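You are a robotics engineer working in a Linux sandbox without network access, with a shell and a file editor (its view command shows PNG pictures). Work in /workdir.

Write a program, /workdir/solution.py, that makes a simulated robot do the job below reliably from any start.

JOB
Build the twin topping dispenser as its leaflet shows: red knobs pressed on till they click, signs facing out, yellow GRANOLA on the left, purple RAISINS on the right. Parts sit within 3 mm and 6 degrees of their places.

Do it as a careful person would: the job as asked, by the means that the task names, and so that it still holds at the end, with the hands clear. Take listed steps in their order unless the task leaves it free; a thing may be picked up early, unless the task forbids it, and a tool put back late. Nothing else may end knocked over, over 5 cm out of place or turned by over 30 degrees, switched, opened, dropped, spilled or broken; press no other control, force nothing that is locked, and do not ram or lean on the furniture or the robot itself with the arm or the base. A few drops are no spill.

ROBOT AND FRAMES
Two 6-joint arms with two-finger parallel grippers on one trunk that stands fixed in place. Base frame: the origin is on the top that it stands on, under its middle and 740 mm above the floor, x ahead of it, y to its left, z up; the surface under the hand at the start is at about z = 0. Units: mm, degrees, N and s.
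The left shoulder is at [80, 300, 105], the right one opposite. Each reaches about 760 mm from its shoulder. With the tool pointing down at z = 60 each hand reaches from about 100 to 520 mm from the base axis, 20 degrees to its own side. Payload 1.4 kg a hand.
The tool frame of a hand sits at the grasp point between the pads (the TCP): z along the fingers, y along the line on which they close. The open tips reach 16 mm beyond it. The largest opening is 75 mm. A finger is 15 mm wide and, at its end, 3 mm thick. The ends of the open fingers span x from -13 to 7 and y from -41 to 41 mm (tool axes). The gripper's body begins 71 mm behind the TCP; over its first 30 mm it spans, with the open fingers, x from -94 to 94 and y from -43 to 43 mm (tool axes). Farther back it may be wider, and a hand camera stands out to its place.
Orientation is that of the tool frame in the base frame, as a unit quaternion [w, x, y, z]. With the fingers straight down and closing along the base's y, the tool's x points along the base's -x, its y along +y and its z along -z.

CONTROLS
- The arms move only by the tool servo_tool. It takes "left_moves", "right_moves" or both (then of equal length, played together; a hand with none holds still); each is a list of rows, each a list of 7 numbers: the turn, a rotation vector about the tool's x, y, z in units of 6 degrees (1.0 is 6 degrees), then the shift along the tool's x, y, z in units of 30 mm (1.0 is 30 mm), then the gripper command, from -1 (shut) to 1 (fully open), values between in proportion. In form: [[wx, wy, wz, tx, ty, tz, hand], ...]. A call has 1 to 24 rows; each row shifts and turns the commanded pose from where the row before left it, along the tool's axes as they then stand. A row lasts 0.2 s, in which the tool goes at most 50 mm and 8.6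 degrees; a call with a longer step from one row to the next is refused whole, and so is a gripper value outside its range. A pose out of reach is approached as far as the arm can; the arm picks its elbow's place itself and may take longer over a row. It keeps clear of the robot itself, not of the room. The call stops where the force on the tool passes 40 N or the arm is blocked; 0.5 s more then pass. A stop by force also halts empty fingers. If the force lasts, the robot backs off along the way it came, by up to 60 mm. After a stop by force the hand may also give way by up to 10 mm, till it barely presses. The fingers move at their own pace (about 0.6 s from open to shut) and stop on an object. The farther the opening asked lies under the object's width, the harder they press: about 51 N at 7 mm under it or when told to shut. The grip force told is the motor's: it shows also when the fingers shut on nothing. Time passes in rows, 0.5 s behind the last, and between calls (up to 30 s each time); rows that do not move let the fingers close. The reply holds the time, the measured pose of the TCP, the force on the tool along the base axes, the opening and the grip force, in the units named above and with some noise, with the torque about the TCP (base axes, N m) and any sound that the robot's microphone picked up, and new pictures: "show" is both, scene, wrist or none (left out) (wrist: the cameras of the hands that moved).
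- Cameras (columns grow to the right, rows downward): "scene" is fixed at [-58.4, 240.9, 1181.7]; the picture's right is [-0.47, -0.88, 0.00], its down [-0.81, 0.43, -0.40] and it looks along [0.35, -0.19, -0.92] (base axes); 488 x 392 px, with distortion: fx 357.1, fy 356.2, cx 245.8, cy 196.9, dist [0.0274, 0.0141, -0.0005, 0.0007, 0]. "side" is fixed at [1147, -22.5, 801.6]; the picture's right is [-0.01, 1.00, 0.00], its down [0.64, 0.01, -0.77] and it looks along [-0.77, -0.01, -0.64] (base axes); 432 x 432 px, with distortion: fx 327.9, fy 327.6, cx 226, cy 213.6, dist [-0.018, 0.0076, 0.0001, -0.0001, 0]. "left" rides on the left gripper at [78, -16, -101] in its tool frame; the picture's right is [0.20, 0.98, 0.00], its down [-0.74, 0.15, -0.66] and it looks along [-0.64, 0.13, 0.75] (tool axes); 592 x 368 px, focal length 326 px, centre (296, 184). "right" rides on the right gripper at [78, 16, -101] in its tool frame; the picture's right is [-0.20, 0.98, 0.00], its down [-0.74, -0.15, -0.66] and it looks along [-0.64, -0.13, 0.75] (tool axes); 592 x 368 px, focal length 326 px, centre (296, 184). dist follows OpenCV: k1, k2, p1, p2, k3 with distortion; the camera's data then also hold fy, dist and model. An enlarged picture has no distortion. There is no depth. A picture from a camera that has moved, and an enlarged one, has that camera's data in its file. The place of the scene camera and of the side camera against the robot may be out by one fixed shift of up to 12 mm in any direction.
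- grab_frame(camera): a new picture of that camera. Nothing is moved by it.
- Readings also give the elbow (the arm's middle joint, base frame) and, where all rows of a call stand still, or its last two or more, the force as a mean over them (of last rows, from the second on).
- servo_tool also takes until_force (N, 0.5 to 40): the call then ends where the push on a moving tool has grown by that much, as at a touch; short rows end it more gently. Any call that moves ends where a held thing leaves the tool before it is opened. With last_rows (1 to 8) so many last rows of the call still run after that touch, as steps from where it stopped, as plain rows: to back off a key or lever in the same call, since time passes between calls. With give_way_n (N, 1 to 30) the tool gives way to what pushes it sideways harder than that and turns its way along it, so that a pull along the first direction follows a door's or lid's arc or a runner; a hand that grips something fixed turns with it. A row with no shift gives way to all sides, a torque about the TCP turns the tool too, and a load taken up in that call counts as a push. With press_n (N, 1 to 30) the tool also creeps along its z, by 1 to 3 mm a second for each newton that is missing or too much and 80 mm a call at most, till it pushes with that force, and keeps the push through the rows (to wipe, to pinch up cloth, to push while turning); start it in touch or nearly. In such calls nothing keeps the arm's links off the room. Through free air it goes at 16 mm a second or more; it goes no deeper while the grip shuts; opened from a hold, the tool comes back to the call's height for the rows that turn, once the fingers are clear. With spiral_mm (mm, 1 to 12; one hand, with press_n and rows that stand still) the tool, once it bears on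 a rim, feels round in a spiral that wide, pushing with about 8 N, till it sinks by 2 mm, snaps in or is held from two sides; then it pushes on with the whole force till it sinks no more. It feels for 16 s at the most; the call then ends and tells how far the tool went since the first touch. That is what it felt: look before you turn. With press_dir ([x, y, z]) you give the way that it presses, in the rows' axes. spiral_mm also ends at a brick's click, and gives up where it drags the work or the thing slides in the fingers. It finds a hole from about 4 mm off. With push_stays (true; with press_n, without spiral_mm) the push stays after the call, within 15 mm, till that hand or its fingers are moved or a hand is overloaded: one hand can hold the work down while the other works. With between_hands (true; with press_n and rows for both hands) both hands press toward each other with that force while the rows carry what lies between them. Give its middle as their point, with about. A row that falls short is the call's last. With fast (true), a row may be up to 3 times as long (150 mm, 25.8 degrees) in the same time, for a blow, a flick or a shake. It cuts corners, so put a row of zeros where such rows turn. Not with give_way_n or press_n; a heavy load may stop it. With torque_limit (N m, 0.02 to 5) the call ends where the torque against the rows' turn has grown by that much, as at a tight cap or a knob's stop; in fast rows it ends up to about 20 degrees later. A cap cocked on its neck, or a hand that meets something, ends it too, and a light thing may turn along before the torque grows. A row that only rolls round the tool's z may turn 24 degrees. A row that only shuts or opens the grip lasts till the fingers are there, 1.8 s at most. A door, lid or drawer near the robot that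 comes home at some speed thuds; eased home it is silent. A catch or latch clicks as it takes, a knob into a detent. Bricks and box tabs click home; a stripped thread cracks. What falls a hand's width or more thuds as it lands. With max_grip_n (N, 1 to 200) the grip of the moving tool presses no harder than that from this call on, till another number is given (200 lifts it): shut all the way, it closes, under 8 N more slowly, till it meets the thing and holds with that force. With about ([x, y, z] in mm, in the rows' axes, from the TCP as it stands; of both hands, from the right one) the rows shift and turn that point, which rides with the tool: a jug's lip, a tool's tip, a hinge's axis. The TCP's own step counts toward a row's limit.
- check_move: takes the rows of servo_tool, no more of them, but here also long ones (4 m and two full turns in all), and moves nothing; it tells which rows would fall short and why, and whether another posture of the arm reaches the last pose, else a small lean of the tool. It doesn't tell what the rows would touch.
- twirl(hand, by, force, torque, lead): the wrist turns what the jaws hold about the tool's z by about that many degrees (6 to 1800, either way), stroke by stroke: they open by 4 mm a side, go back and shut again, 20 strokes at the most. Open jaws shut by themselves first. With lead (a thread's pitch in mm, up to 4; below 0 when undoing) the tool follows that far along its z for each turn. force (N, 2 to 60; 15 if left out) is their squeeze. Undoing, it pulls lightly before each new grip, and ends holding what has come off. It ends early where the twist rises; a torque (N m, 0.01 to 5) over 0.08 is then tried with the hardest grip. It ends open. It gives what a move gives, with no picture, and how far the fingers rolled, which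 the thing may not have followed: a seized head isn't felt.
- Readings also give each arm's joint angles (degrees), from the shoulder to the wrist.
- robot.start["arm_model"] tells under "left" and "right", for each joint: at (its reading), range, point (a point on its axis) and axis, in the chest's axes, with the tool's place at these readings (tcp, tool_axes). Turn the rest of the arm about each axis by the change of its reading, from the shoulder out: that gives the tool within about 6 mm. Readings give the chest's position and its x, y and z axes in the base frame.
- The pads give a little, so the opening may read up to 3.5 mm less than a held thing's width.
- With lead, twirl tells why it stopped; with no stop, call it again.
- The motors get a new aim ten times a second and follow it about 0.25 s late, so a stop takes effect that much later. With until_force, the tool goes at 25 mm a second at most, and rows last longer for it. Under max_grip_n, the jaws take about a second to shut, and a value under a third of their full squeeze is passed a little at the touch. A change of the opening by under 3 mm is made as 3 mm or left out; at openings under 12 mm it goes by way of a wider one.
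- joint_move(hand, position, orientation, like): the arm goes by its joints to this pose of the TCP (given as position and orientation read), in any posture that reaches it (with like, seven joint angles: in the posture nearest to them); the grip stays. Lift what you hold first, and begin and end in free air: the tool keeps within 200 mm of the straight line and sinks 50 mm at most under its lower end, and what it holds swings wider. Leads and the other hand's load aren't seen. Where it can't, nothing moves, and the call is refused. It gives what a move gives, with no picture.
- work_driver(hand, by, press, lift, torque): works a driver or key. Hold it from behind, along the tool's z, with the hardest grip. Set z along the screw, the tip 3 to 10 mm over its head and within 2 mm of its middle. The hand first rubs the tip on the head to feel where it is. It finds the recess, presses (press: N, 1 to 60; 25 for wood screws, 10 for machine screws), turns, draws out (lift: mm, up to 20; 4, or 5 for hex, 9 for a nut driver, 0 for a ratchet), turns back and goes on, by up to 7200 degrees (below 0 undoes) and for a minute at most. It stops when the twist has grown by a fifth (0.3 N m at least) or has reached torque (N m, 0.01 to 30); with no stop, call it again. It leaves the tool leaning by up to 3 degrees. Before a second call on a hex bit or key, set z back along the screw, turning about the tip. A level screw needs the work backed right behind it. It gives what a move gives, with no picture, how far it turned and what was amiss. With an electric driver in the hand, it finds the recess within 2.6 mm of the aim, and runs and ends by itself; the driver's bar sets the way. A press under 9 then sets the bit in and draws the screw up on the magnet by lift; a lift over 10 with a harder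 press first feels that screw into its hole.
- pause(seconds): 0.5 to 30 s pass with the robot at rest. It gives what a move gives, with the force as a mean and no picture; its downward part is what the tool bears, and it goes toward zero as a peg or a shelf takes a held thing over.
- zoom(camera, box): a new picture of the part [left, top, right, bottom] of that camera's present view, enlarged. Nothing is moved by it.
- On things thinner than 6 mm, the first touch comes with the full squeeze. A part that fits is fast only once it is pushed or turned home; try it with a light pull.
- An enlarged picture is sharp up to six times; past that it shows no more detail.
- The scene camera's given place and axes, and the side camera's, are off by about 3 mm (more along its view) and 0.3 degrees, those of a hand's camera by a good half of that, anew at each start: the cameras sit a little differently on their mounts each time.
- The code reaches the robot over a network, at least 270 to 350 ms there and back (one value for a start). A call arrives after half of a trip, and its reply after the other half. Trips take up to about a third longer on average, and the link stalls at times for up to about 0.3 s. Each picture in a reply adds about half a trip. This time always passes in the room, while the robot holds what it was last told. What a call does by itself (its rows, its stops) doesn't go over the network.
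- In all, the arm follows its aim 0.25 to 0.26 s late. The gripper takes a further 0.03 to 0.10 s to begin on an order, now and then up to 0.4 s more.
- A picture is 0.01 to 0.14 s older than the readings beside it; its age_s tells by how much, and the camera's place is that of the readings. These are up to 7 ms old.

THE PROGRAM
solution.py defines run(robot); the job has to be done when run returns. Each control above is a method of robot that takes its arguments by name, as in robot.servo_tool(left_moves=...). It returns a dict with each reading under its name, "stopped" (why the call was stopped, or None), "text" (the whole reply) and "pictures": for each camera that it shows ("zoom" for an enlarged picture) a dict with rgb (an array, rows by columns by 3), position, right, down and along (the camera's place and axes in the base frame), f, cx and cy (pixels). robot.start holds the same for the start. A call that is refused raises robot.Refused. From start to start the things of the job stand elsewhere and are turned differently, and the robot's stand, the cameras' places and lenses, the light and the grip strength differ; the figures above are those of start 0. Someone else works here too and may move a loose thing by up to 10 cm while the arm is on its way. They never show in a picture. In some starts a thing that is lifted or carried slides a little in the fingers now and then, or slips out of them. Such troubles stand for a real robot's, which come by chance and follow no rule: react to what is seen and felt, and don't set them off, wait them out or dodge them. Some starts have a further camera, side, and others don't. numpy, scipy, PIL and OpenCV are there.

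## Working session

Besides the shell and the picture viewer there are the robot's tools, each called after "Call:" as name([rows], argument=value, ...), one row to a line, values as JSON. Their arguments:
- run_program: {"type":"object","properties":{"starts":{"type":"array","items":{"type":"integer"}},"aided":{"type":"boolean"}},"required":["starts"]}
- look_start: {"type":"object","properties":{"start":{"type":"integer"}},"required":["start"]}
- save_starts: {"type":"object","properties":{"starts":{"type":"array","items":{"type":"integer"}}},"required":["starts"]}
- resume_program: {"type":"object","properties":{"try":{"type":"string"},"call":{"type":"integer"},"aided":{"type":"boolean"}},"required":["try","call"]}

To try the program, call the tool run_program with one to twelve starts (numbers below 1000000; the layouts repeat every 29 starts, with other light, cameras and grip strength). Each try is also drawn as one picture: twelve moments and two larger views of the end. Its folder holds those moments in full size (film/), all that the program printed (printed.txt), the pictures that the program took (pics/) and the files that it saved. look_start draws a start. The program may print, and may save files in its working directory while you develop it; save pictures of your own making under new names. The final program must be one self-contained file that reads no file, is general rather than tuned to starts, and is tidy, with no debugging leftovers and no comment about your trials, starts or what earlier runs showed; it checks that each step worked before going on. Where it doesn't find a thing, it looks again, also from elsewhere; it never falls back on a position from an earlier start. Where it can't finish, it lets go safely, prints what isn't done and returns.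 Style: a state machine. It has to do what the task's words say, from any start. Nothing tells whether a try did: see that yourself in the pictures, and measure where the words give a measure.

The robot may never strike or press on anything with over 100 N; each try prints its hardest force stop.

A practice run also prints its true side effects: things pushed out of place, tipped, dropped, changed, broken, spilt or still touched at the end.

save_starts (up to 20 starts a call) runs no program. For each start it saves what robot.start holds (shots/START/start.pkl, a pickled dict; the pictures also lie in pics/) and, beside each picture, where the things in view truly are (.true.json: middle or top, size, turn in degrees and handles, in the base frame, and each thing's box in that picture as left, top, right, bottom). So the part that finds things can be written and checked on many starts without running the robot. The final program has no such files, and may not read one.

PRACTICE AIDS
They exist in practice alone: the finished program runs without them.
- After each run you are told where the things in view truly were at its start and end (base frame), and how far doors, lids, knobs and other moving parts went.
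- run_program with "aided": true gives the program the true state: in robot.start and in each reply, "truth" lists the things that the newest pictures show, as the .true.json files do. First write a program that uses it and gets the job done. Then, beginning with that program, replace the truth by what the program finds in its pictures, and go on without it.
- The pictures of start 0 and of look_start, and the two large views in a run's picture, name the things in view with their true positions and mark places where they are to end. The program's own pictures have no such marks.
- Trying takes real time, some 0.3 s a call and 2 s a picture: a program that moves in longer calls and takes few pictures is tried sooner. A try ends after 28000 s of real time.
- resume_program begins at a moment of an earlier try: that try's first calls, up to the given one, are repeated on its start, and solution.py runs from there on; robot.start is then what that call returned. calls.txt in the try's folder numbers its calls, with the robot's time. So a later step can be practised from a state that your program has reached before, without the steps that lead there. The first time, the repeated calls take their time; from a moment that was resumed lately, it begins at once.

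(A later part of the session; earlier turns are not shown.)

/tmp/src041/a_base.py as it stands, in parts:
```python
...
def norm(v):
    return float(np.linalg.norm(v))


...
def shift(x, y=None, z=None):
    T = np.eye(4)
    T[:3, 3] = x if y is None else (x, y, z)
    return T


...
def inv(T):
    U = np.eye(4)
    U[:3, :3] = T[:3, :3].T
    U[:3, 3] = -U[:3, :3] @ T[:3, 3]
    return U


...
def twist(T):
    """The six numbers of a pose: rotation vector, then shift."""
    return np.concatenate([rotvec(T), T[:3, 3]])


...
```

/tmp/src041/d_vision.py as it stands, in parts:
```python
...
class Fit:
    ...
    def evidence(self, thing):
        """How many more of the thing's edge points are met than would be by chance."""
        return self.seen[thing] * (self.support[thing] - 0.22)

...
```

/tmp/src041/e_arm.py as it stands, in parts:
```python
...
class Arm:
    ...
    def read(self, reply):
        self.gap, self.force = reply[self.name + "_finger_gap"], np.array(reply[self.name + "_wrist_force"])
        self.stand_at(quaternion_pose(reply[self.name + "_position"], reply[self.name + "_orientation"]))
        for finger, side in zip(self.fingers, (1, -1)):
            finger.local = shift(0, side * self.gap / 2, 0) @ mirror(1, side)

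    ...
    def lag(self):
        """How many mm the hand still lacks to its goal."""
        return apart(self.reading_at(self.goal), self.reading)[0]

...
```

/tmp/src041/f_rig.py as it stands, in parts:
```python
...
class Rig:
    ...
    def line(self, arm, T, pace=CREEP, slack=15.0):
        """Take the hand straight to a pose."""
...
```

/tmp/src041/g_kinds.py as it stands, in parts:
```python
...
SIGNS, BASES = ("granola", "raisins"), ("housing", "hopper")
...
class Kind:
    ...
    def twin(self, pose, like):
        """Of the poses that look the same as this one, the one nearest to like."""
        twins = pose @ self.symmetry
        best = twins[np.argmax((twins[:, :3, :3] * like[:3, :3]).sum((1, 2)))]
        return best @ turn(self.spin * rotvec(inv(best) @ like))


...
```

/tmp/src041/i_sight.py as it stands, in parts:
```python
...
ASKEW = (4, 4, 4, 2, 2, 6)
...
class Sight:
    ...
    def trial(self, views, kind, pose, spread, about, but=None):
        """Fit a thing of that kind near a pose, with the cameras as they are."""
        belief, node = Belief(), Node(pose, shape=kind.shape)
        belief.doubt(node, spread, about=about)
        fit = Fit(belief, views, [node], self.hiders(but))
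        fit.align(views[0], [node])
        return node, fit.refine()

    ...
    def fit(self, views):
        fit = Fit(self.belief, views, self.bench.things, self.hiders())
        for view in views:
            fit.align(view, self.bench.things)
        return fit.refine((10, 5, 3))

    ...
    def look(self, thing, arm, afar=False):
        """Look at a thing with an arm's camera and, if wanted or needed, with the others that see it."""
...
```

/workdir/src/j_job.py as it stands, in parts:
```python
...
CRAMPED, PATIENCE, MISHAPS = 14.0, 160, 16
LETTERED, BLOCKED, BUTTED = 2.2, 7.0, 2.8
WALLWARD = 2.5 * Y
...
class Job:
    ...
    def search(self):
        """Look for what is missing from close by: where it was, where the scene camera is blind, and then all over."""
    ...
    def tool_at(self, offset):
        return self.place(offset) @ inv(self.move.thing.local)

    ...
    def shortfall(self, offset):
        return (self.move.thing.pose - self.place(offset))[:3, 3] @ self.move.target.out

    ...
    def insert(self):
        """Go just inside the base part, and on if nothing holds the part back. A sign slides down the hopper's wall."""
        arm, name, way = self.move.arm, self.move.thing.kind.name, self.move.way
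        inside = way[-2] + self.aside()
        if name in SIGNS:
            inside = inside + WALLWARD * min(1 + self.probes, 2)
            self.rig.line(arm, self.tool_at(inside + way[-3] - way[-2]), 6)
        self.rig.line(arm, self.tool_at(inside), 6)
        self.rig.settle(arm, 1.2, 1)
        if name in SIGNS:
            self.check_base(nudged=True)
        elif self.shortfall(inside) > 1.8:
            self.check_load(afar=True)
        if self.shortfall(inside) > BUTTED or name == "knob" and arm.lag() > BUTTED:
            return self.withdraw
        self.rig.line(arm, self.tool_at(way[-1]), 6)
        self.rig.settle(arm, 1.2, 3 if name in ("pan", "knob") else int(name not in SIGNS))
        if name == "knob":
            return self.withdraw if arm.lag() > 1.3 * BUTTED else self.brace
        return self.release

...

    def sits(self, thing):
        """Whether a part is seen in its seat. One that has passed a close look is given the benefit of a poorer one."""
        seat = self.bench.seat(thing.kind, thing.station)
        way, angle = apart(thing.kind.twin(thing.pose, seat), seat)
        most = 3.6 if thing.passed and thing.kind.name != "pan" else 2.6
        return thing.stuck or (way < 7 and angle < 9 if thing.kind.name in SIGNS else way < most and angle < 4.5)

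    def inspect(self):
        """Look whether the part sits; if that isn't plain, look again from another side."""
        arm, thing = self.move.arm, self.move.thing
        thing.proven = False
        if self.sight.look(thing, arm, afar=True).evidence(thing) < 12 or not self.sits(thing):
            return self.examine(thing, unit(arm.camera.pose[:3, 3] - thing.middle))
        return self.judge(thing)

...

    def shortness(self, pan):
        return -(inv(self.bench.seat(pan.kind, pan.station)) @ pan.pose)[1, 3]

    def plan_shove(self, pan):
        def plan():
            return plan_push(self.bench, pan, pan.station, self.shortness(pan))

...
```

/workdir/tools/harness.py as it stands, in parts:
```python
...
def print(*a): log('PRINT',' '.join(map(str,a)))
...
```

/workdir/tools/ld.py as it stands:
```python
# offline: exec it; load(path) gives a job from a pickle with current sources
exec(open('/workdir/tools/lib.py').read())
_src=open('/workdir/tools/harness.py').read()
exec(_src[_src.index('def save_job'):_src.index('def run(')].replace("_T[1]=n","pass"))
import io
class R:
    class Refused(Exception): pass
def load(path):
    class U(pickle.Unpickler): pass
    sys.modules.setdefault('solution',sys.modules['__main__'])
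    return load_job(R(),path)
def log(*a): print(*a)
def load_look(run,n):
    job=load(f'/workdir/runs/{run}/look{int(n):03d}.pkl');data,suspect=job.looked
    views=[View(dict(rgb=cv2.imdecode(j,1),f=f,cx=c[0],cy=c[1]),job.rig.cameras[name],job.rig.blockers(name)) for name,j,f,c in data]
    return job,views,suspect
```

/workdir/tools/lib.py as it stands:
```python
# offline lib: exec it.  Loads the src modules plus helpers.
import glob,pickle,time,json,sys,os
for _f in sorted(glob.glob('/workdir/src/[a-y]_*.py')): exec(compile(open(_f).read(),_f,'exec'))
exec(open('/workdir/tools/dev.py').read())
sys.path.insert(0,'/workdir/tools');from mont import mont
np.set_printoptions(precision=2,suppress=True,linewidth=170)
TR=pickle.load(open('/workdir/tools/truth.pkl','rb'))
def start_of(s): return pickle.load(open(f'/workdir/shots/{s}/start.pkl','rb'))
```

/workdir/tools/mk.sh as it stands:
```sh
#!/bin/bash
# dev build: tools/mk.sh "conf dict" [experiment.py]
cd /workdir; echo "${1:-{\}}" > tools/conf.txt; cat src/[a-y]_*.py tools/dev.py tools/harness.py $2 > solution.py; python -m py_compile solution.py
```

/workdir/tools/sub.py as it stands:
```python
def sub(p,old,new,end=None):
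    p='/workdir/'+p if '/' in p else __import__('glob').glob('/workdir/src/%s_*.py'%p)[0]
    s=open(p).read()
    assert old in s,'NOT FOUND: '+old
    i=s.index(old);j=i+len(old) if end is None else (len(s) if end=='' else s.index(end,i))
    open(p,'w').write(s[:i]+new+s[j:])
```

```bash
cd /workdir; ls runs | tail -50 | tr '\n' ' '; cat > /tmp/pan1.py <<'E'
exec(open('/workdir/tools/ld.py').read())
import glob,re,os
np.set_printoptions(precision=1,suppress=True,linewidth=200)
for f in sorted(glob.glob('/workdir/runs/0[34]*/log.txt')):
    run=f.split('/')[-2]
    if run<'036': continue
    last=None
    for l in open(f):
        m=re.search(r' look(\d+) ',l)
        if m: last=int(m[1])
        m=re.search(r'PRINT pan (\d): .*TRUE \[(.*)\] yaw (\S+) tilt (\S+)',l)
        if m and os.path.exists(f'/workdir/runs/{run}/look{last:03d}.pkl'):
            true=np.array(m[2].split(),float)
            if true[1]<-8: continue
            try: job,views,pan=load_look(run,last)
            except Exception as e: print(run,'ERR',e); break
            if pan is None or pan.kind.name!='pan': continue
            s=job.sight; fit=s.fit(views)
            seat=job.bench.seat(pan.kind,pan.station); about=shift(pan.middle)
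            e0=twist(inv(seat)@pan.pose)
            out=[]
            for g in [pan.pose]+[seat@pan.kind.misfits[k] for k in (0,4,5)]:
                node,t=s.trial(views,pan.kind,g,ASKEW,about,pan)
                out.append((t.evidence(node),twist(inv(seat)@node.pose)))
            b=max(out,key=lambda o:o[0])
            print(run,last,'BAD' if true[2]>2 else '   ','fit %.0f'%fit.evidence(pan),e0[[0,1,3,5]],'free',[int(o[0]) for o in out],b[1][[0,1,3,5]],flush=True)
E
timeout 570 python /tmp/pan1.py 2>&1 | tail -120
```

```text
034_start33 035_start29 035_start33 035_start36 035_start38 035_start41 035_start46 035_start54 035_start59 036_start32 036_start34 036_start35 036_start37 036_start43 036_start44 036_start51 036_start88 037_start39 037_start40 037_start42 037_start45 037_start47 037_start48 037_start50 037_start60 038_start30 038_start31 038_start52 038_start53 038_start55 038_start56 038_start57 038_start68 039_start52 040_start62 040_start65 040_start67 040_start72 040_start74 040_start77 040_start81 040_start86 041_start61 041_start64 041_start71 041_start75 041_start80 041_start94 041_start96 041_start97 036_start32 48     fit 62 [ 0.1  0.7 -0.3 -0.4] free [64, 64, 51, 66] [ 0.   0.9 -0.5 -0.4]
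036_start32 81     fit 55 [ 0.3  0.  -0.5  0.1] free [55, 53, 54, 53] [ 0.3  0.1 -0.6  0.2]
036_start32 236     fit 33 [-0.3 -0.5 -0.6  1. ] free [34, 27, 34, 27] [-0.3 -0.1 -0.6  0.8]
036_start32 243     fit 25 [ 0.7 -3.5  1.3  0.2] free [45, 46, 32, 18] [ 0.3 -0.7  0.3  0.1]
036_start34 15     fit 82 [ 0.2  0.2 -0.2 -0.2] free [65, 67, 80, 99] [ 0.3  0.3 -1.8  0.3]
036_start34 29     fit 59 [ 0.3 -0.1 -0.1  0.5] free [58, 57, 43, 30] [ 0.3 -0.  -0.1  0.5]
036_start35 18     fit 95 [-0.5  0.3  0.6 -0.7] free [1, 18, 82, 26] [ 0.1 -2.6  1.   1.1]
036_start35 39     fit 64 [-0.  -0.   0.6 -0.2] free [62, 64, 20, 14] [-0.  -0.1  0.7 -0.2]
036_start35 187     fit 85 [-0.5  0.4  0.5  0.6] free [90, 88, 88, 87] [-0.2  0.2  0.6  0.4]
036_start37 14     fit 27 [0.1 0.6 0.6 0.3] free [27, 27, 23, 24] [0.3 0.3 1.9 0.1]
036_start37 27     fit 74 [0.5 0.5 0.2 0.3] free [77, 76, 82, 76] [-0.7 -0.3  0.2 -0.4]
036_start37 148     fit 88 [ 0.3 -0.5  0.6  0.2] free [88, 88, 86, 58] [ 0.3 -0.6  0.7  0.2]
036_start43 44     fit 99 [-0.2  0.4 -0.8 -0.5] free [97, 99, 28, 34] [-0.2  0.4 -0.9 -0.5]
036_start43 61     fit 71 [-0.1  0.1 -0.2 -0. ] free [70, 70, 48, 13] [-0.   0.1 -0.3 -0. ]
036_start44 20     fit 42 [ 0.1 -0.9  0.6  0.2] free [46, 45, 44, 46] [ 0.2 -1.5  0.9  0.5]
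036_start44 43     fit 79 [ 0.1 -0.2 -0.2 -0.2] free [80, 83, 55, 24] [ 0.1 -0.2 -0.2 -0.2]
036_start51 54     fit 36 [-0.9  0.1  1.1  0.1] free [36, 38, 34, 37] [-2.7 -1.6  1.2 -2.2]
036_start51 64     fit 106 [-0.   0.2  0.  -0.4] free [100, 108, 80, 59] [-0.   0.2  0.1 -0.4]
036_start51 240     fit 35 [ 1.9  0.9 -0.1  2.4] free [35, 26, 30, 24] [-1.   0.8 -1.3 -0.5]
036_start51 246     fit 48 [-2.6 -6.  -0.3  6.5] free [66, 55, 48, 59] [-0.4 -0.6 -0.8  0.5]
036_start51 251     fit 30 [ 1.9 -5.9  2.4  2.3] free [34, 35, 28, 20] [-1.3  0.5 -1.1 -0.8]
036_start88 12     fit 55 [ 0.  -0.3 -0.6  0.1] free [57, 55, 37, 19] [ 0.  -0.  -0.7  0.1]
036_start88 33 BAD fit 108 [ 0.1 -4.   2.5  2.6] free [112, 113, 105, 54] [ 0.1 -4.6  2.9  3.1]
036_start88 40     fit 80 [-0.   0.4 -0.8 -0.4] free [79, 80, 35, 72] [-0.   0.5 -1.  -0.4]
036_start88 233     fit 17 [ 1.2  1.  -0.1  2.1] free [29, 32, 32, 29] [0.3 0.3 2.4 0.9]
036_start88 235     fit 13 [ 2.8  1.8 -0.5  1.7] free [26, 29, 28, 23] [ 0.4 -0.2 -0.  -0.6]
036_start88 243     fit 35 [ 0.1  0.5 -0.9 -0.2] free [29, 29, 28, 40] [ 0.6  1.2 -1.1  0.1]
037_start39 14 BAD fit 121 [ 0.4 -3.6  2.4  3. ] free [119, 66, 123, 41] [ 0.4 -3.7  2.4  3. ]
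037_start39 21     fit 86 [ 0.3  0.5 -0.7 -0.5] free [88, 83, 40, 73] [ 0.3  0.5 -0.7 -0.5]
037_start39 42     fit 60 [ 0.6  0.5  1.4 -0.4] free [60, 59, 45, 38] [ 0.5  0.6  1.4 -0.5]
037_start40 16     fit 73 [ 0.3  0.1 -0.5 -0.3] free [73, 73, 23, 81] [-0.4  2.6 -2.7  0.7]
037_start40 36     fit 56 [ 0.4  0.1 -1.   0.3] free [56, 56, 46, 58] [ 0.5 -0.1 -0.9  0.3]
037_start42 17     fit 40 [ 0.3 -0.3  0.2 -0. ] free [38, 39, 34, 38] [ 0.5 -0.9  0.2 -0.1]
037_start42 33     fit 78 [ 0.3  0.5  1.  -0.2] free [79, 78, 66, 54] [ 0.6 -0.6  2.4 -0.4]
037_start42 176     fit 20 [ 4.7 -6.4  0.1  5.3] free [35, 37, 33, 36] [ 0.6  0.3 -1.4  1.4]
037_start45 21     fit 43 [ 0.3 -0.2  0.5  0.6] free [43, 46, 33, 23] [ 0.2 -0.7  0.7  0.6]
037_start45 39     fit 79 [ 0.1 -0.2  0.4  0.5] free [80, 80, 64, 1] [ 0.  -0.2  0.4  0.6]
037_start45 196     fit 19 [ 4.7 -7.8  3.3  6.4] free [60, 59, 59, 60] [-0.4 -0.8  2.3  0.6]
037_start47 12     fit 46 [ 0.3 -0.1  0.8 -0.3] free [43, 45, 35, 45] [ 0.4 -0.1  0.9 -0.2]
037_start47 36     fit 34 [ 0.4 -0.3  0.   0.6] free [34, 34, 30, 39] [ 1.2  1.8 -1.5 -0.1]
037_start48 23     fit 143 [-0.2  0.   0.5 -0.7] free [142, 143, 4, 60] [-0.2  0.1  0.5 -0.7]
037_start48 38     fit 118 [-0.   0.  -0.8  0. ] free [117, 116, 93, 73] [-0.1  0.1 -0.9  0.1]
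037_start50 24     fit 82 [-0.2 -0.1  1.  -0.4] free [86, 81, 8, 27] [-0.1 -0.2  1.5 -0.3]
037_start50 42     fit 79 [ 0.1 -0.   1.4 -0.3] free [83, 81, 34, 48] [ 0.3 -0.1  2.  -0.2]
037_start50 196     fit 53 [ 8.4 -0.1  0.6  7.4] free [48, 70, 40, 70] [0.1 0.5 0.5 0.7]
037_start50 225     fit 88 [ 0.  -0.   0.3 -0.6] free [89, 90, 88, 32] [ 0.1  0.  -0.3 -0.5]
037_start60 19     fit 93 [ 0.1 -0.2 -0.5 -0. ] free [93, 92, 52, 74] [ 0.2 -0.2 -0.7 -0. ]
037_start60 35     fit 103 [-0.3 -0.  -0.6 -0.6] free [103, 101, 76, 64] [-0.2  0.  -0.6 -0.6]
038_start30 28     fit 49 [ 0.1  0.4 -1.5  0.4] free [47, 46, 42, 47] [ 0.1  0.7 -2.1  0.5]
038_start30 45 BAD fit 98 [ 4.7 -0.4 -0.8  4.1] free [99, 95, 97, 96] [ 4.7 -0.5 -0.7  4.1]
038_start30 51     fit 65 [ 0.2  0.1 -0.7 -0.4] free [64, 65, 23, 55] [ 0.2  0.  -0.8 -0.4]
038_start31 20     fit 78 [ 0.3 -0.9 -0.2  0.1] free [74, 75, 67, 68] [ 0.3 -0.9 -0.2  0.1]
038_start31 42     fit 54 [ 0.6 -0.4  0.1 -1.3] free [57, 54, 50, 54] [ 0.8 -1.   0.2 -1.5]
038_start31 208     fit 50 [ 0.4 -0.3  0.9  0.7] free [50, 50, 50, 42] [ 0.3 -0.   0.9  0.7]
038_start31 216     fit 53 [-0.4  0.9  0.   0.8] free [64, 64, 64, 60] [ 0.2 -0.4  1.2  0.3]
038_start52 20     fit 91 [ 0.1  0.4 -1.6 -0.2] free [94, 77, 38, 68] [ 0.1  0.5 -1.7 -0.1]
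038_start52 32 BAD fit 31 [ 2.3  3.2 -2.   4.2] free [44, 45, 25, 33] [ 4.5  0.5 -1.5  4.1]
038_start52 40     fit 91 [ 0.1 -0.1  0.2 -0.5] free [91, 90, 56, 86] [ 0.1 -0.1  0.3 -0.6]
038_start53 14     fit 48 [ 0.6 -0.3 -0.3 -0.3] free [50, 49, 46, 48] [ 0.7 -0.5 -0.2 -0.3]
038_start53 24     fit 78 [ 0.3  0.5 -1.4 -0.2] free [70, 77, 61, 59] [ 0.4  0.8 -1.7 -0.2]
038_start55 14     fit 51 [ 0.2  1.3 -0.6  0.5] free [52, 54, 41, 43] [ 0.7  2.7 -0.8  0.3]
038_start55 31     fit 116 [-0.  -0.  -0.3  0.7] free [116, 116, 36, 116] [-0.  -0.  -0.4  0.7]
038_start56 27     fit 70 [ 0.2  0.1 -0.8 -0. ] free [71, 71, 50, 73] [ 0.4  0.1 -1.3  0.1]
038_start56 45     fit 75 [ 0.3 -0.1 -1.6  0. ] free [77, 76, 36, 74] [ 0.7 -0.  -2.4  0.3]
038_start57 22     fit 45 [ 0.5 -0.2 -1.   0.5] free [45, 44, 40, 37] [ 0.5 -0.2 -1.   0.6]
038_start68 14     fit 58 [-0.4  0.1 -1.1 -0.3] free [58, 58, 21, 8] [-0.4  0.1 -1.1 -0.3]
038_start68 30     fit 85 [ 0.3 -0.3  0.6  0.1] free [85, 84, 55, 77] [ 0.4 -0.3  0.6  0.1]
040_start62 23     fit 95 [ 0.1  0.1  0.5 -0.2] free [94, 93, 50, 93] [ 0.1  0.1  0.6 -0.3]
040_start62 40     fit 57 [ 0.2  0.1 -0.8  0.7] free [56, 57, 51, 58] [ 0.4  0.4 -1.   0.8]
040_start65 15     fit 77 [-0.2 -0.2  0.8 -0.5] free [77, 76, 56, 58] [-0.1 -0.2  1.  -0.4]
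040_start65 30     fit 87 [ 0.1  0.  -0.8 -0.2] free [85, 85, 56, 33] [ 0.1  0.  -0.9 -0.2]
040_start67 32     fit 42 [ 0.4 -0.2  0.1 -0.7] free [45, 46, 21, 46] [ 0.4 -0.2  0.1 -0.8]
040_start67 45     fit 71 [ 0.1 -0.   0.5 -0.3] free [63, 61, 41, 24] [ 0.7 -0.2  3.   0.7]
040_start72 24     fit 85 [-0.   0.2 -1.7 -0.5] free [84, 83, 25, 64] [ 0.   0.2 -2.3 -0.4]
040_start72 39     fit 99 [ 0.2 -0.2  1.  -0.2] free [98, 97, 64, 76] [ 0.2 -0.2  1.  -0.2]
040_start72 100     fit 67 [-0.1  1.3 -1.3 -0.2] free [71, 68, 38, 33] [-0.1  1.4 -1.3 -0.1]
040_start74 20     fit 85 [ 0.2  0.  -0.2  0.7] free [85, 84, 40, 64] [ 0.2 -0.  -0.2  0.7]
040_start74 46     fit 102 [-0.1 -0.3  1.5  0.2] free [106, 107, 86, 104] [-0.1 -0.3  1.5  0.3]
040_start77 19     fit 131 [-0.  -0.1  0.4 -0.3] free [130, 130, 48, 83] [-0.1 -0.1  0.4 -0.3]
040_start77 32     fit 67 [ 0.  -0.1  0.8 -0.2] free [61, 62, 66, 55] [ 0.  -0.2  0.8 -0.2]
040_start81 24     fit 81 [ 0.4 -0.5 -0.6  0.2] free [93, 90, 30, 89] [ 0.7 -0.9 -0.6  0.5]
040_start81 38     fit 29 [ 0.5  0.1 -1.1  0.9] free [28, 28, 28, 28] [ 0.6  0.4 -1.2  1. ]
040_start86 29     fit 67 [ 0.   0.3 -1.   0.2] free [71, 70, 60, 70] [-0.   0.3 -1.   0.3]
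040_start86 55     fit 58 [ 0.4 -0.1 -0.1 -0.1] free [59, 59, 54, 54] [ 0.4 -0.3 -0.1 -0.2]
041_start61 29     fit 71 [ 0.3  0.7  0.  -0.6] free [69, 69, 60, 74] [ 0.3  0.8 -0.5 -1. ]
041_start61 53     fit 65 [ 0.   0.2 -0.1  0.3] free [65, 64, 44, 60] [ 0.   0.2 -0.1  0.3]
041_start64 23     fit 127 [-0.1  0.2  0.3 -0.6] free [0, 42, 30, 48] [ 1.9  3.7 -1.7  1.9]
041_start64 41     fit 82 [ 0.  -0.  -0.2 -0.3] free [82, 82, 80, 82] [ 0.  -0.  -0.3 -0.3]
041_start71 18     fit 85 [-0.2 -0.9 -1.3 -0.3] free [87, 86, 73, 45] [-0.2 -1.3 -1.2 -0.3]
041_start71 26     fit 89 [ 0.1 -0.2  0.3 -0.7] free [88, 88, 89, 84] [ 0.5 -0.2  1.3 -0.4]
041_start75 27 BAD fit 113 [ 0.  -4.8  2.8  2.1] free [114, 45, 113, 91] [ 0.  -4.8  2.8  2.1]
041_start75 36     fit 93 [ 0.2  0.   0.6 -0.7] free [91, 90, 53, 67] [ 0.2 -0.   0.6 -0.7]
041_start75 57     fit 50 [ 0.7 -0.1  0.4 -0.3] free [51, 52, 50, 50] [ 0.4 -0.2  1.1 -0.8]
041_start80 24 BAD fit 83 [ 0.5  1.7 -1.3  1.6] free [82, 82, 41, 68] [ 0.5  1.7 -1.3  1.6]
041_start80 66     fit 106 [-0.   0.   0.8 -0. ] free [107, 108, 109, 50] [-0.1  0.   1.4 -0.2]
041_start80 98 BAD fit 56 [ 0.4  4.  -2.3  2.7] free [56, 56, 55, 56] [ 0.5  3.7 -1.9  2.8]
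041_start94 19     fit 82 [ 0.6 -0.2 -1.  -0.2] free [81, 82, 34, 36] [ 0.7 -0.2 -1.1 -0.1]
041_start94 28     fit 34 [ 0.4  0.4 -0.  -0.1] free [33, 34, 37, 30] [ 0.7 -1.5  1.   0.6]
041_start96 23 BAD fit 38 [ 0.3 -5.4  3.4  2.5] free [41, 11, 32, 18] [-6.4 -0.1  2.1 -4. ]
041_start96 40     fit 87 [ 0.4 -0.4  0.8 -0.2] free [86, 87, 50, 87] [ 0.4 -0.4  0.8 -0.2]
041_start96 56     fit 78 [-0.3 -0.2  0.1 -0.2] free [79, 75, 40, 78] [-0.3 -0.3  0.2 -0.2]
041_start97 15     fit 62 [0.7 0.1 0.1 0.1] free [63, 56, 58, 60] [ 1.1  0.1 -0.1  0.6]
041_start97 31     fit 110 [ 0.3  0.3  0.1 -0.7] free [112, 114, 84, 43] [ 0.2  0.3  0.4 -0.7]
```

```bash
cd /workdir; cat src/e_arm.py | sed -n 60,228p; grep -n "judge\|inspect\|def sits" tools/harness.py
```

```text
    out = LINKS[1, 0] + LINKS[2, 2] * np.sin(lean) + LINKS[3, 0] * np.cos(slope) + LINKS[3, 2] * np.sin(slope) \
        + LINKS[4, 0] * np.cos(pitch)
    return np.nan_to_num(np.minimum(np.minimum(q - LOW, HIGH - q).min(-1), (out - 68) / 5), nan=-99.0)


def row_of_balls(first, last, radius, count):
    return np.c_[np.linspace(first, last, count), np.full(count, radius)]


def finger_balls():
    """Balls (x, y, z, r) that fill the finger on the side of +y when the gripper is shut."""
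    rows = ((14, -8, 2, 3), (9, -14, 2.5, 3), (3, -22, 3.3, 3), (-4, -30, 4.2, 3), (-12, -37, 5.3, 3),
            (-22, -45, 6.6, 3), (-34, -57, 8.3, 4), (-48, -76, 10, 4), (-63, -97, 12, 5))
    return np.vstack([row_of_balls((x + r, r, z), (7 - r, r, z), r, count) for z, x, r, count in rows])


def body_balls(camera):
    rails = [row_of_balls((-85, y, -75), (-4, y, -75), 17, 4) for y in (-29, 0, 29)]
    head = camera + (5, 0, -7)
    return np.vstack(rails + [row_of_balls((-44, 0, -105), (-44, 0, -165), 35, 3), [(-82, 0, -98, 20), (*head, 21)],
                              row_of_balls((-8, 5, -117), head - (22, 0, 0), 9, 5)])


FINGER_BALLS = finger_balls()
LINK_BALLS = {1: row_of_balls((0, 0, 0), (0, 0, 264), (50, 44, 40, 39, 40, 45, 50), 7),
              2: row_of_balls((35, 0, 55), (245, 0, 60), (48, 43, 39, 39, 43, 46), 6),
              3: np.vstack([row_of_balls((74, 0, 35), (74, 0, 72), 44, 2), [(30, 0, 45, 48)]])}
LINK_COUNT = sum(len(balls) for balls in LINK_BALLS.values())
MAST = np.vstack([[(0, 0, 10, 58)], row_of_balls((0, 0, 60), (-119, 4, 658), 36, 14), [(-119, 4, 700, 55)]])
PLATES = np.vstack([row_of_balls((60, y - 80, -18), (60, y + 80, -18), 48, 5) for y in (300, -300)])
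COLUMNS = np.vstack([row_of_balls((60, y, 40), (60, y, 90), 52, 2) for y in (300, -300)])
FURNITURE = np.vstack([MAST, PLATES, COLUMNS])


class Arm:
    """One arm: what it reads, what it was last told, and where its hand truly is."""

    def __init__(self, name, belief, start, finger):
        self.name, self.belief = name, belief
        self.shoulder = shift(60, 300 * SIDE[name], 105)
        self.base = parent = Node(self.shoulder)
        belief.doubt(self.base, BASE_DOUBT)
        self.links, self.joints = [], []
        for axis, spread in zip(JOINT_AXES, JOINT_DOUBT):
            self.links.append(Node(np.eye(4), parent))
            parent = Node(np.eye(4), self.links[-1], basis=np.eye(6)[:, [axis]])
            self.joints.append(parent)
            belief.doubt(parent, [spread])
        self.hand = Node(TOOL, parent)
        belief.doubt(self.hand, WOBBLE)
        reading = quaternion_pose(start[name + "_position"], start[name + "_orientation"])
        camera = camera_pose(start["pictures"][name])
        self.picture_bias = camera[:3, 3] - apply(reading, (78, -16 * SIDE[name], -101))
        self.mount = inv(reading) @ moved(camera, -self.picture_bias)
        self.camera = Node(self.mount, self.hand)
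        belief.doubt(self.camera, MOUNT_DOUBT)
        self.fingers = [Node(mirror(1, side), self.hand, finger) for side in (1, -1)]
        self.body = body_balls(self.mount[:3, 3])
        self.q, self.load, self.opening, self.trail = np.zeros(6), None, WIDEST, []
        self.jolted = self.adrift = False
        self.read(start)
        self.rest()

    def rest(self):
        """Take it that the robot's command for this arm is where the arm is."""
        self.aim, self.goal, self.trim, self.heading = self.reading, self.q, np.zeros(6), np.zeros(6)

    def catch_up(self):
        """The robot's own command may come away from the aim, most of all at a stop. In free air the reading tells how."""
        due, (spin, slide) = self.reading_at(self.goal + self.trim), (1, 1) if self.adrift else (0.2, 0.35)
        error = twist(inv(due) @ self.reading)
        self.aim, self.adrift = self.aim @ untwist(error * np.repeat((spin, slide), 3)), False

    def commands(self, path):
        """Poses that lead the hand through joint readings: friction makes each joint trail in the way it last went."""
        leads, self.trim = [], self.trim * np.exp(-norm(path[-1] - self.goal) / 150)
        for step in np.diff([self.q, *path], axis=0):
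            self.heading = np.clip(self.heading + step / (0.25 * FRICTION), -1, 1)
            leads.append(FRICTION * self.heading)
        return self.trimmed(path + leads)

    def trimmed(self, q):
        """The poses to ask for, so that the soft joints come to these readings under the load."""
        if self.load is not None:
            middles = (self.frames(q)[:, 6] @ self.load.local @ shift(self.load.shape.middle))[:, :3, 3]
            q = q + self.load.kind.weight * self.bend(q, middles)[..., 2]
        return self.reading_at(np.clip(q + self.trim, LOW - 0.5, HIGH + 0.5))

    def read(self, reply):
        self.gap, self.force = reply[self.name + "_finger_gap"], np.array(reply[self.name + "_wrist_force"])
        self.stand_at(quaternion_pose(reply[self.name + "_position"], reply[self.name + "_orientation"]))
        for finger, side in zip(self.fingers, (1, -1)):
            finger.local = shift(0, side * self.gap / 2, 0) @ mirror(1, side)

    def read_picture(self, picture):
        self.stand_at(moved(camera_pose(picture), -self.picture_bias) @ inv(self.mount))

    def stand_at(self, reading):
        """Take a new reading of the tool; what the joints' offsets don't explain fades with the way gone."""
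        q = inverse(inv(self.shoulder) @ reading)
        q = self.q if np.isnan(q).any() else q
        keep = np.exp(-0.005 - norm(q - self.q) / 40)
        self.q, self.reading = q, reading
        self.hand.local = blend(TOOL, self.hand.local, keep)
        self.belief.doubt(self.hand, WOBBLE * np.sqrt(1 - keep ** 2), keep)
        for link, step in zip(self.links, link_steps(q)):
            link.local = step

    def lag(self):
        """How many mm the hand still lacks to its goal."""
        return apart(self.reading_at(self.goal), self.reading)[0]

    def stray(self):
        """How far the load, or else the fingers, are from where the goal has them."""
        points = FINGER_BALLS[:15, :3] if self.load is None else apply(self.load.local, self.load.shape.skin)
        return float(np.linalg.norm(apply(self.reading_at(self.goal), points) - apply(self.reading, points), axis=1).mean())

    def offsets(self):
        return np.array([rotvec(joint.local)[axis] for joint, axis in zip(self.joints, JOINT_AXES)])

    def solve(self, T):
        """The joint readings at which the hand truly has these poses."""
        return inverse(inv(self.base.pose) @ T @ inv(self.hand.local) @ TOOL) - self.offsets()

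    def frames(self, q):
        return frames(self.base.pose, q + self.offsets(), self.hand.local)

    def reading_at(self, q):
        return frames(self.shoulder, q)[..., 6, :, :]

    def bend(self, q, point):
        """By how many degrees each joint's command has to lead for each newton that is pushed through a point."""
        F = self.frames(q)
        axes = np.stack([F[..., k, :3, axis] for k, axis in enumerate(JOINT_AXES)], -2)
        return np.degrees(cross(axes, point[..., None, :] - F[..., :6, :3, 3])) / STIFFNESS[:, None]

    def hand_balls(self, gap):
        """Balls (x, y, z, r) of the hand in its own frame, for openings of any leading shape."""
        finger = FINGER_BALLS + np.multiply.outer(np.asarray(gap) / 2, (0, 1, 0, 0))[..., None, :]
        body = np.broadcast_to(self.body, finger.shape[:-2] + self.body.shape)
        return np.concatenate([finger, finger * (1, -1, 1, 1), body], -2)

    def balls(self, q, gap):
        """Balls of the hand and then of the links, in the base frame."""
        F = self.frames(q)
        parts = [(6, self.hand_balls(gap)), *LINK_BALLS.items()]
        return np.concatenate([carry(F[..., k, :, :], balls) for k, balls in parts], -2)


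class Push:
    """An arm that bears on a point. Each soft joint is led by just what the force takes, so the hand keeps its attitude."""

    def __init__(self, arm, point):
        self.arm, self.point, self.rest, self.start, self.bend = arm, point, arm.goal, arm.q, arm.bend(arm.goal, point)
        self.lead, self.trail = np.nan_to_num(inverse(inv(arm.shoulder) @ arm.aim) - arm.goal), arm.trail

    def goals(self, force, sways):
        """The joint readings to aim at, making up for what the arm and the work have yielded, with the line of the
        force shifted by each of the sways."""
        lost = np.linalg.lstsq(self.bend, self.arm.q - self.start, rcond=None)[0]
        lost *= min(0.6 * norm(force) / (norm(lost) + 1e-9), 1)
        leads = [self.arm.bend(self.rest, self.point + sway) @ (force + lost) for sway in sways]
        return np.clip(self.rest + leads, LOW + 1 - self.lead, HIGH - 1 - self.lead)


def carry(T, balls):
    centres = balls[..., :3] @ np.swapaxes(T[..., :3, :3], -1, -2) + T[..., None, :3, 3]
    return np.concatenate([centres, np.broadcast_to(balls[..., 3:], centres.shape[:-1] + (1,))], -1)

78:_judge=Job.judge
79:def _judge2(s,thing):
81:    return _judge(s,thing)
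82:Job.judge=_judge2
```

```bash
cd /workdir; for s in 94 96 61 97 75 64 71; do echo "== $s $(tail -1 runs/041_start$s/log.txt | cut -c1-30)"; grep "PRINT\|PHANTOM\|FORGET\|STOP\|CRASH\|TIMEUP\|FOLLOW" runs/041_start$s/log.txt | grep -v "PRINT [a-z]* [01]: \[" | cut -c1-160 | head -20; done
```

```text
== 94 1488.5 c936 RSS 270 MB
   9.1 c11   ADD wheel [ 473.2 -155.6   20.3] 1.22 PHANTOM?
  81.4 c30 PRINT TURNED wheel [ 452.2 -155.6   20.4] [ 0.0 -8.1]
 348.2 c177 PRINT grasp: the move stopped: out of reach
== 96 1840.0 c1143 RSS 276 MB
 293.0 c144 PRINT grasp: the fingers met something
== 61 1607.9 c1088 RSS 264 MB
  69.0 c26 PRINT TURNED hopper [ 458.0 -345.2   53.2] [ 0.0 -4.1 -2.8 -8.6]
1074.3 c698 PRINT approach: the hopper isn't where it was
1074.3 c698   FORGET hopper [ 460.0 -346.7   53.2]
== 97 1593.8 c980 RSS 272 MB
 212.9 c103 PRINT TURNED pan [ 454.5 -516.0   10.6] [ 0.0 -9.3]
== 75 1883.4 c1183 RSS 257 MB
 131.3 c51   FOLLOW 0.06>0.06 [0.0 0.0]
 131.3 c51 PRINT approach: the stand isn't where it was
 131.3 c51   FORGET stand [276.7 -11.4  54.0]
1172.5 c686   FOLLOW 0.30>0.30 [0.0 0.0]
== 64 1512.4 c1014 RSS 284 MB
1316.1 c884 STOP stopped in row 4 (right hand): the held thing left the tool; the commanded pose is now the measured one
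1316.1 c884 PRINT grasp: the move stopped: stopped in row 4 (right hand): the held thing left the tool; the commanded pose is now the measured one
1316.1 c884   FORGET cover [ 489.9 -424.8   38.6]
== 71 1211.8 c840 RSS 266 MB
  77.2 c29 PRINT TURNED hopper [554.0 409.0  53.0] [  0.0  -9.5 -13.2 -10.9]
```

```bash
cd /workdir; sed -n 76,82p tools/harness.py; cat > /tmp/e1.py <<'E'
exec(open('/workdir/tools/sub.py').read())
sub('j','''        if self.shortfall(inside) > BUTTED or name == "knob" and arm.lag() > BUTTED:
            return self.withdraw
''','''        if self.shortfall(inside) > BUTTED or name == "knob" and arm.lag() > BUTTED:
            return self.withdraw
        for side in (WIGGLE, -WIGGLE) if name == "pan" else ():
            self.rig.line(arm, self.tool_at(way[-2] + side * X - Z), 6)
''')
sub('j','''        """Go just inside the base part, and on if nothing holds the part back. A sign slides down the hopper's wall."""''',
'''        """Go just inside the base part, and on if nothing holds the part back. A sign slides down the hopper's wall,
        and a pan is wiggled, so that it drops between its rails."""''')
sub('j','LETTERED, BLOCKED, BUTTED = 2.2, 7.0, 2.8','LETTERED, BLOCKED, BUTTED, WIGGLE = 2.2, 7.0, 2.8, 2.2')
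sub('j','''    def sits(self, thing):''','''    def inspect(self):''' and '''    def seat_error(self, thing):
        seat = self.bench.seat(thing.kind, thing.station)
        return twist(inv(seat) @ thing.kind.twin(thing.pose, seat))

    def perching(self, thing):
        """How much a pan looks like riding on a rail or on its stop: 1 if it fully does."""
        return max(self.seat_error(thing)[5] / 3, norm(self.seat_error(thing)[:2]) / 4.3) * (thing.kind.name == "pan")

    def sits(self, thing):
        """Whether a part is seen in its seat. One that has passed a close look is given the benefit of a poorer one."""
        error = self.seat_error(thing)
        way, angle, most = norm(error[3:]), norm(error[:3]), 3.6 if thing.passed and thing.kind.name != "pan" else 2.6
        return thing.stuck or (way < 7 and angle < 9 if thing.kind.name in SIGNS else way < most and angle < 4.5)

''','''    def inspect(self):''')
sub('j','''        if self.sight.look(thing, arm, afar=True).evidence(thing) < 12 or not self.sits(thing):
''','''        if self.sight.look(thing, arm, afar=True).evidence(thing) < 12 or not self.sits(thing) or self.perching(thing) > 0.33:
''')
sub('j','''        seat = self.bench.seat(thing.kind, thing.station)
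        error = twist(inv(seat) @ thing.kind.twin(thing.pose, seat))
        thing.proven, thing.passed = True, self.sits(thing)
        if not thing.passed and (thing.kind.name != "pan" or np.abs(error[[0, 1, 2, 3, 5]]).max() > 2.5):
''','''        perched, askew = self.perching(thing) > 0.6, np.abs(self.seat_error(thing)[2:4]).max() > 2.5
        thing.proven, thing.passed = True, self.sits(thing) and not perched
        if not thing.passed and (thing.kind.name != "pan" or perched or askew):
''')
sub('j','''    def shortness(self, pan):
        return -(inv(self.bench.seat(pan.kind, pan.station)) @ pan.pose)[1, 3]

''','')
sub('j','self.shortness(pan))','-self.seat_error(pan)[4])')
E
python /tmp/e1.py; grep -n "def twist" -A6 src/a_base.py; grep -n "def apart" -A5 src/a_base.py; grep -n "def seat_error" -A50 src/j_job.py; grep -n shortness tools/*.py; cat tools/build.sh
```

```text
    T=flat(*S['centre'][:2],S['yaw']);N=T@shift(STATIONS[job.station if thing.station is None else thing.station],0,0)@thing.kind.seat
    return 'TRUE %s yaw %.0f tilt %.0f'%(((t['centre']-apply(N,thing.shape.middle))@T[:3,:3]).round(1),wrap(t['yaw']-S['yaw'],90),t['tilt'])
_judge=Job.judge
def _judge2(s,thing):
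    S=s.bench.seat(thing.kind,thing.station);log('PRINT',thing.kind.name,'%d:'%thing.station,twist(inv(S)@thing.kind.twin(thing.pose,S)),true_seat(s,thing) if _truth else '')
    return _judge(s,thing)
Job.judge=_judge2
70:def twist(T):
71-    """The six numbers of a pose: rotation vector, then shift."""
72-    return np.concatenate([rotvec(T), T[:3, 3]])
73-
74-
75-def untwist(d):
76-    T = turn(d[:3])
104:def apart(A, B):
105-    """Distance and angle between two poses."""
106-    return norm(A[:3, 3] - B[:3, 3]), norm(rotvec(inv(A) @ B))
107-
108-
109-def blend(A, B, s):
622:    def seat_error(self, thing):
623-        seat = self.bench.seat(thing.kind, thing.station)
624-        return twist(inv(seat) @ thing.kind.twin(thing.pose, seat))
625-
626-    def perching(self, thing):
627-        """How much a pan looks like riding on a rail or on its stop: 1 if it fully does."""
628-        return max(self.seat_error(thing)[5] / 3, norm(self.seat_error(thing)[:2]) / 4.3) * (thing.kind.name == "pan")
629-
630-    def sits(self, thing):
631-        """Whether a part is seen in its seat. One that has passed a close look is given the benefit of a poorer one."""
632-        error = self.seat_error(thing)
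633-        way, angle, most = norm(error[3:]), norm(error[:3]), 3.6 if thing.passed and thing.kind.name != "pan" else 2.6
634-        return thing.stuck or (way < 7 and angle < 9 if thing.kind.name in SIGNS else way < most and angle < 4.5)
635-
636-    def inspect(self):
637-        """Look whether the part sits; if that isn't plain, look again from another side."""
638-        arm, thing = self.move.arm, self.move.thing
639-        thing.proven = False
640-        if self.sight.look(thing, arm, afar=True).evidence(thing) < 12 or not self.sits(thing) or self.perching(thing) > 0.33:
641-            return self.examine(thing, unit(arm.camera.pose[:3, 3] - thing.middle))
642-        return self.judge(thing)
643-
644-    def examine(self, thing, own_line):
645-        arm = self.face(apply(thing.pose, thing.shape.skin), 180, 450,
646-                        lambda lines: -2 * (lines @ own_line) ** 2 - 1.5 * np.abs(lines[:, 2] - 0.35))
647-        self.sight.unsettle(thing)
648-        self.sight.look(thing, arm, afar=True)
649-        return self.judge(thing)
650-
651-    def judge(self, thing):
652-        """A part that doesn't sit is taken up again, but a pan that lies in its rails is pushed home."""
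653-        perched, askew = self.perching(thing) > 0.6, np.abs(self.seat_error(thing)[2:4]).max() > 2.5
654-        thing.proven, thing.passed = True, self.sits(thing) and not perched
655-        if not thing.passed and (thing.kind.name != "pan" or perched or askew):
656-            thing.station = None
657-        return self.choose
658-
659-    def plan_shove(self, pan):
660-        def plan():
661-            return plan_push(self.bench, pan, pan.station, -self.seat_error(pan)[4])
662-
663-        self.move, self.station = plan(), pan.station
664-        return self.begin(plan, self.shove, self.choose)
665-
666-    def shove(self):
667-        arm, pan, way = self.move.arm, self.move.thing, self.move.way
668-        tools = self.way_tools(self.move.hold)
669-        self.make_way(arm, [self.posture(arm, tools[1])])
670-        self.set_opening(arm, NARROWEST)
671-        if not self.arrive(arm, tools[0], lambda: self.sight.look(pan, arm)):
672-            return self.choose
#!/bin/bash
cat "$@" > /workdir/solution.py
```

```bash
cd /workdir; (timeout 500 python tools/fake.py "[14]" > /tmp/f1.txt 2>&1 &) ; timeout 500 python tools/fake.py "[3]" > /tmp/f2.txt 2>&1; sleep 20; tail -4 /tmp/f1.txt /tmp/f2.txt | cut -c1-300; tools/mk.sh "dict(tmax=2800)"; cp -r src /tmp/src042
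```

```text
tail: option used in invalid context -- 4
```

```bash
cd /workdir; tail -n 4 /tmp/f1.txt | cut -c1-300; tail -n 4 /tmp/f2.txt | cut -c1-300; pgrep -f fake.py
```

```text
3 rows 903 [285, 87, 2, 0] pa142 ch156 ho155 wh170 kn207 ho290 ra236 gr360 co273
3 t913 cpu82 panL2 RpanL12 panR6 PpanL0 chuR2 houL0 wheL1 knoL0 RknoR4 knoR0 hopL2 RhopR5 hopL0 RraiL11 raiL2 RgraR11 graL2 covL0 covR0
20586
20589
```

```bash
sleep 45; tail -n 4 /tmp/f1.txt | cut -c1-300; pgrep -f fake.py
```

```text
14 rows 1064 [387, 94, 0, 0] pa261 ch152 ho191 wh196 kn238 ho201 gr270 ra290 co277
14 t862 cpu124 RpanR6 panL1 RpanL6 panL1 chuL2 houL0 wheL3 RwheL6 wheL1 RknoR4 knoL0 RknoL4 knoR0 hopL0 hopR2 RgraL11 graL3 RraiL11 raiL3 covL0
```

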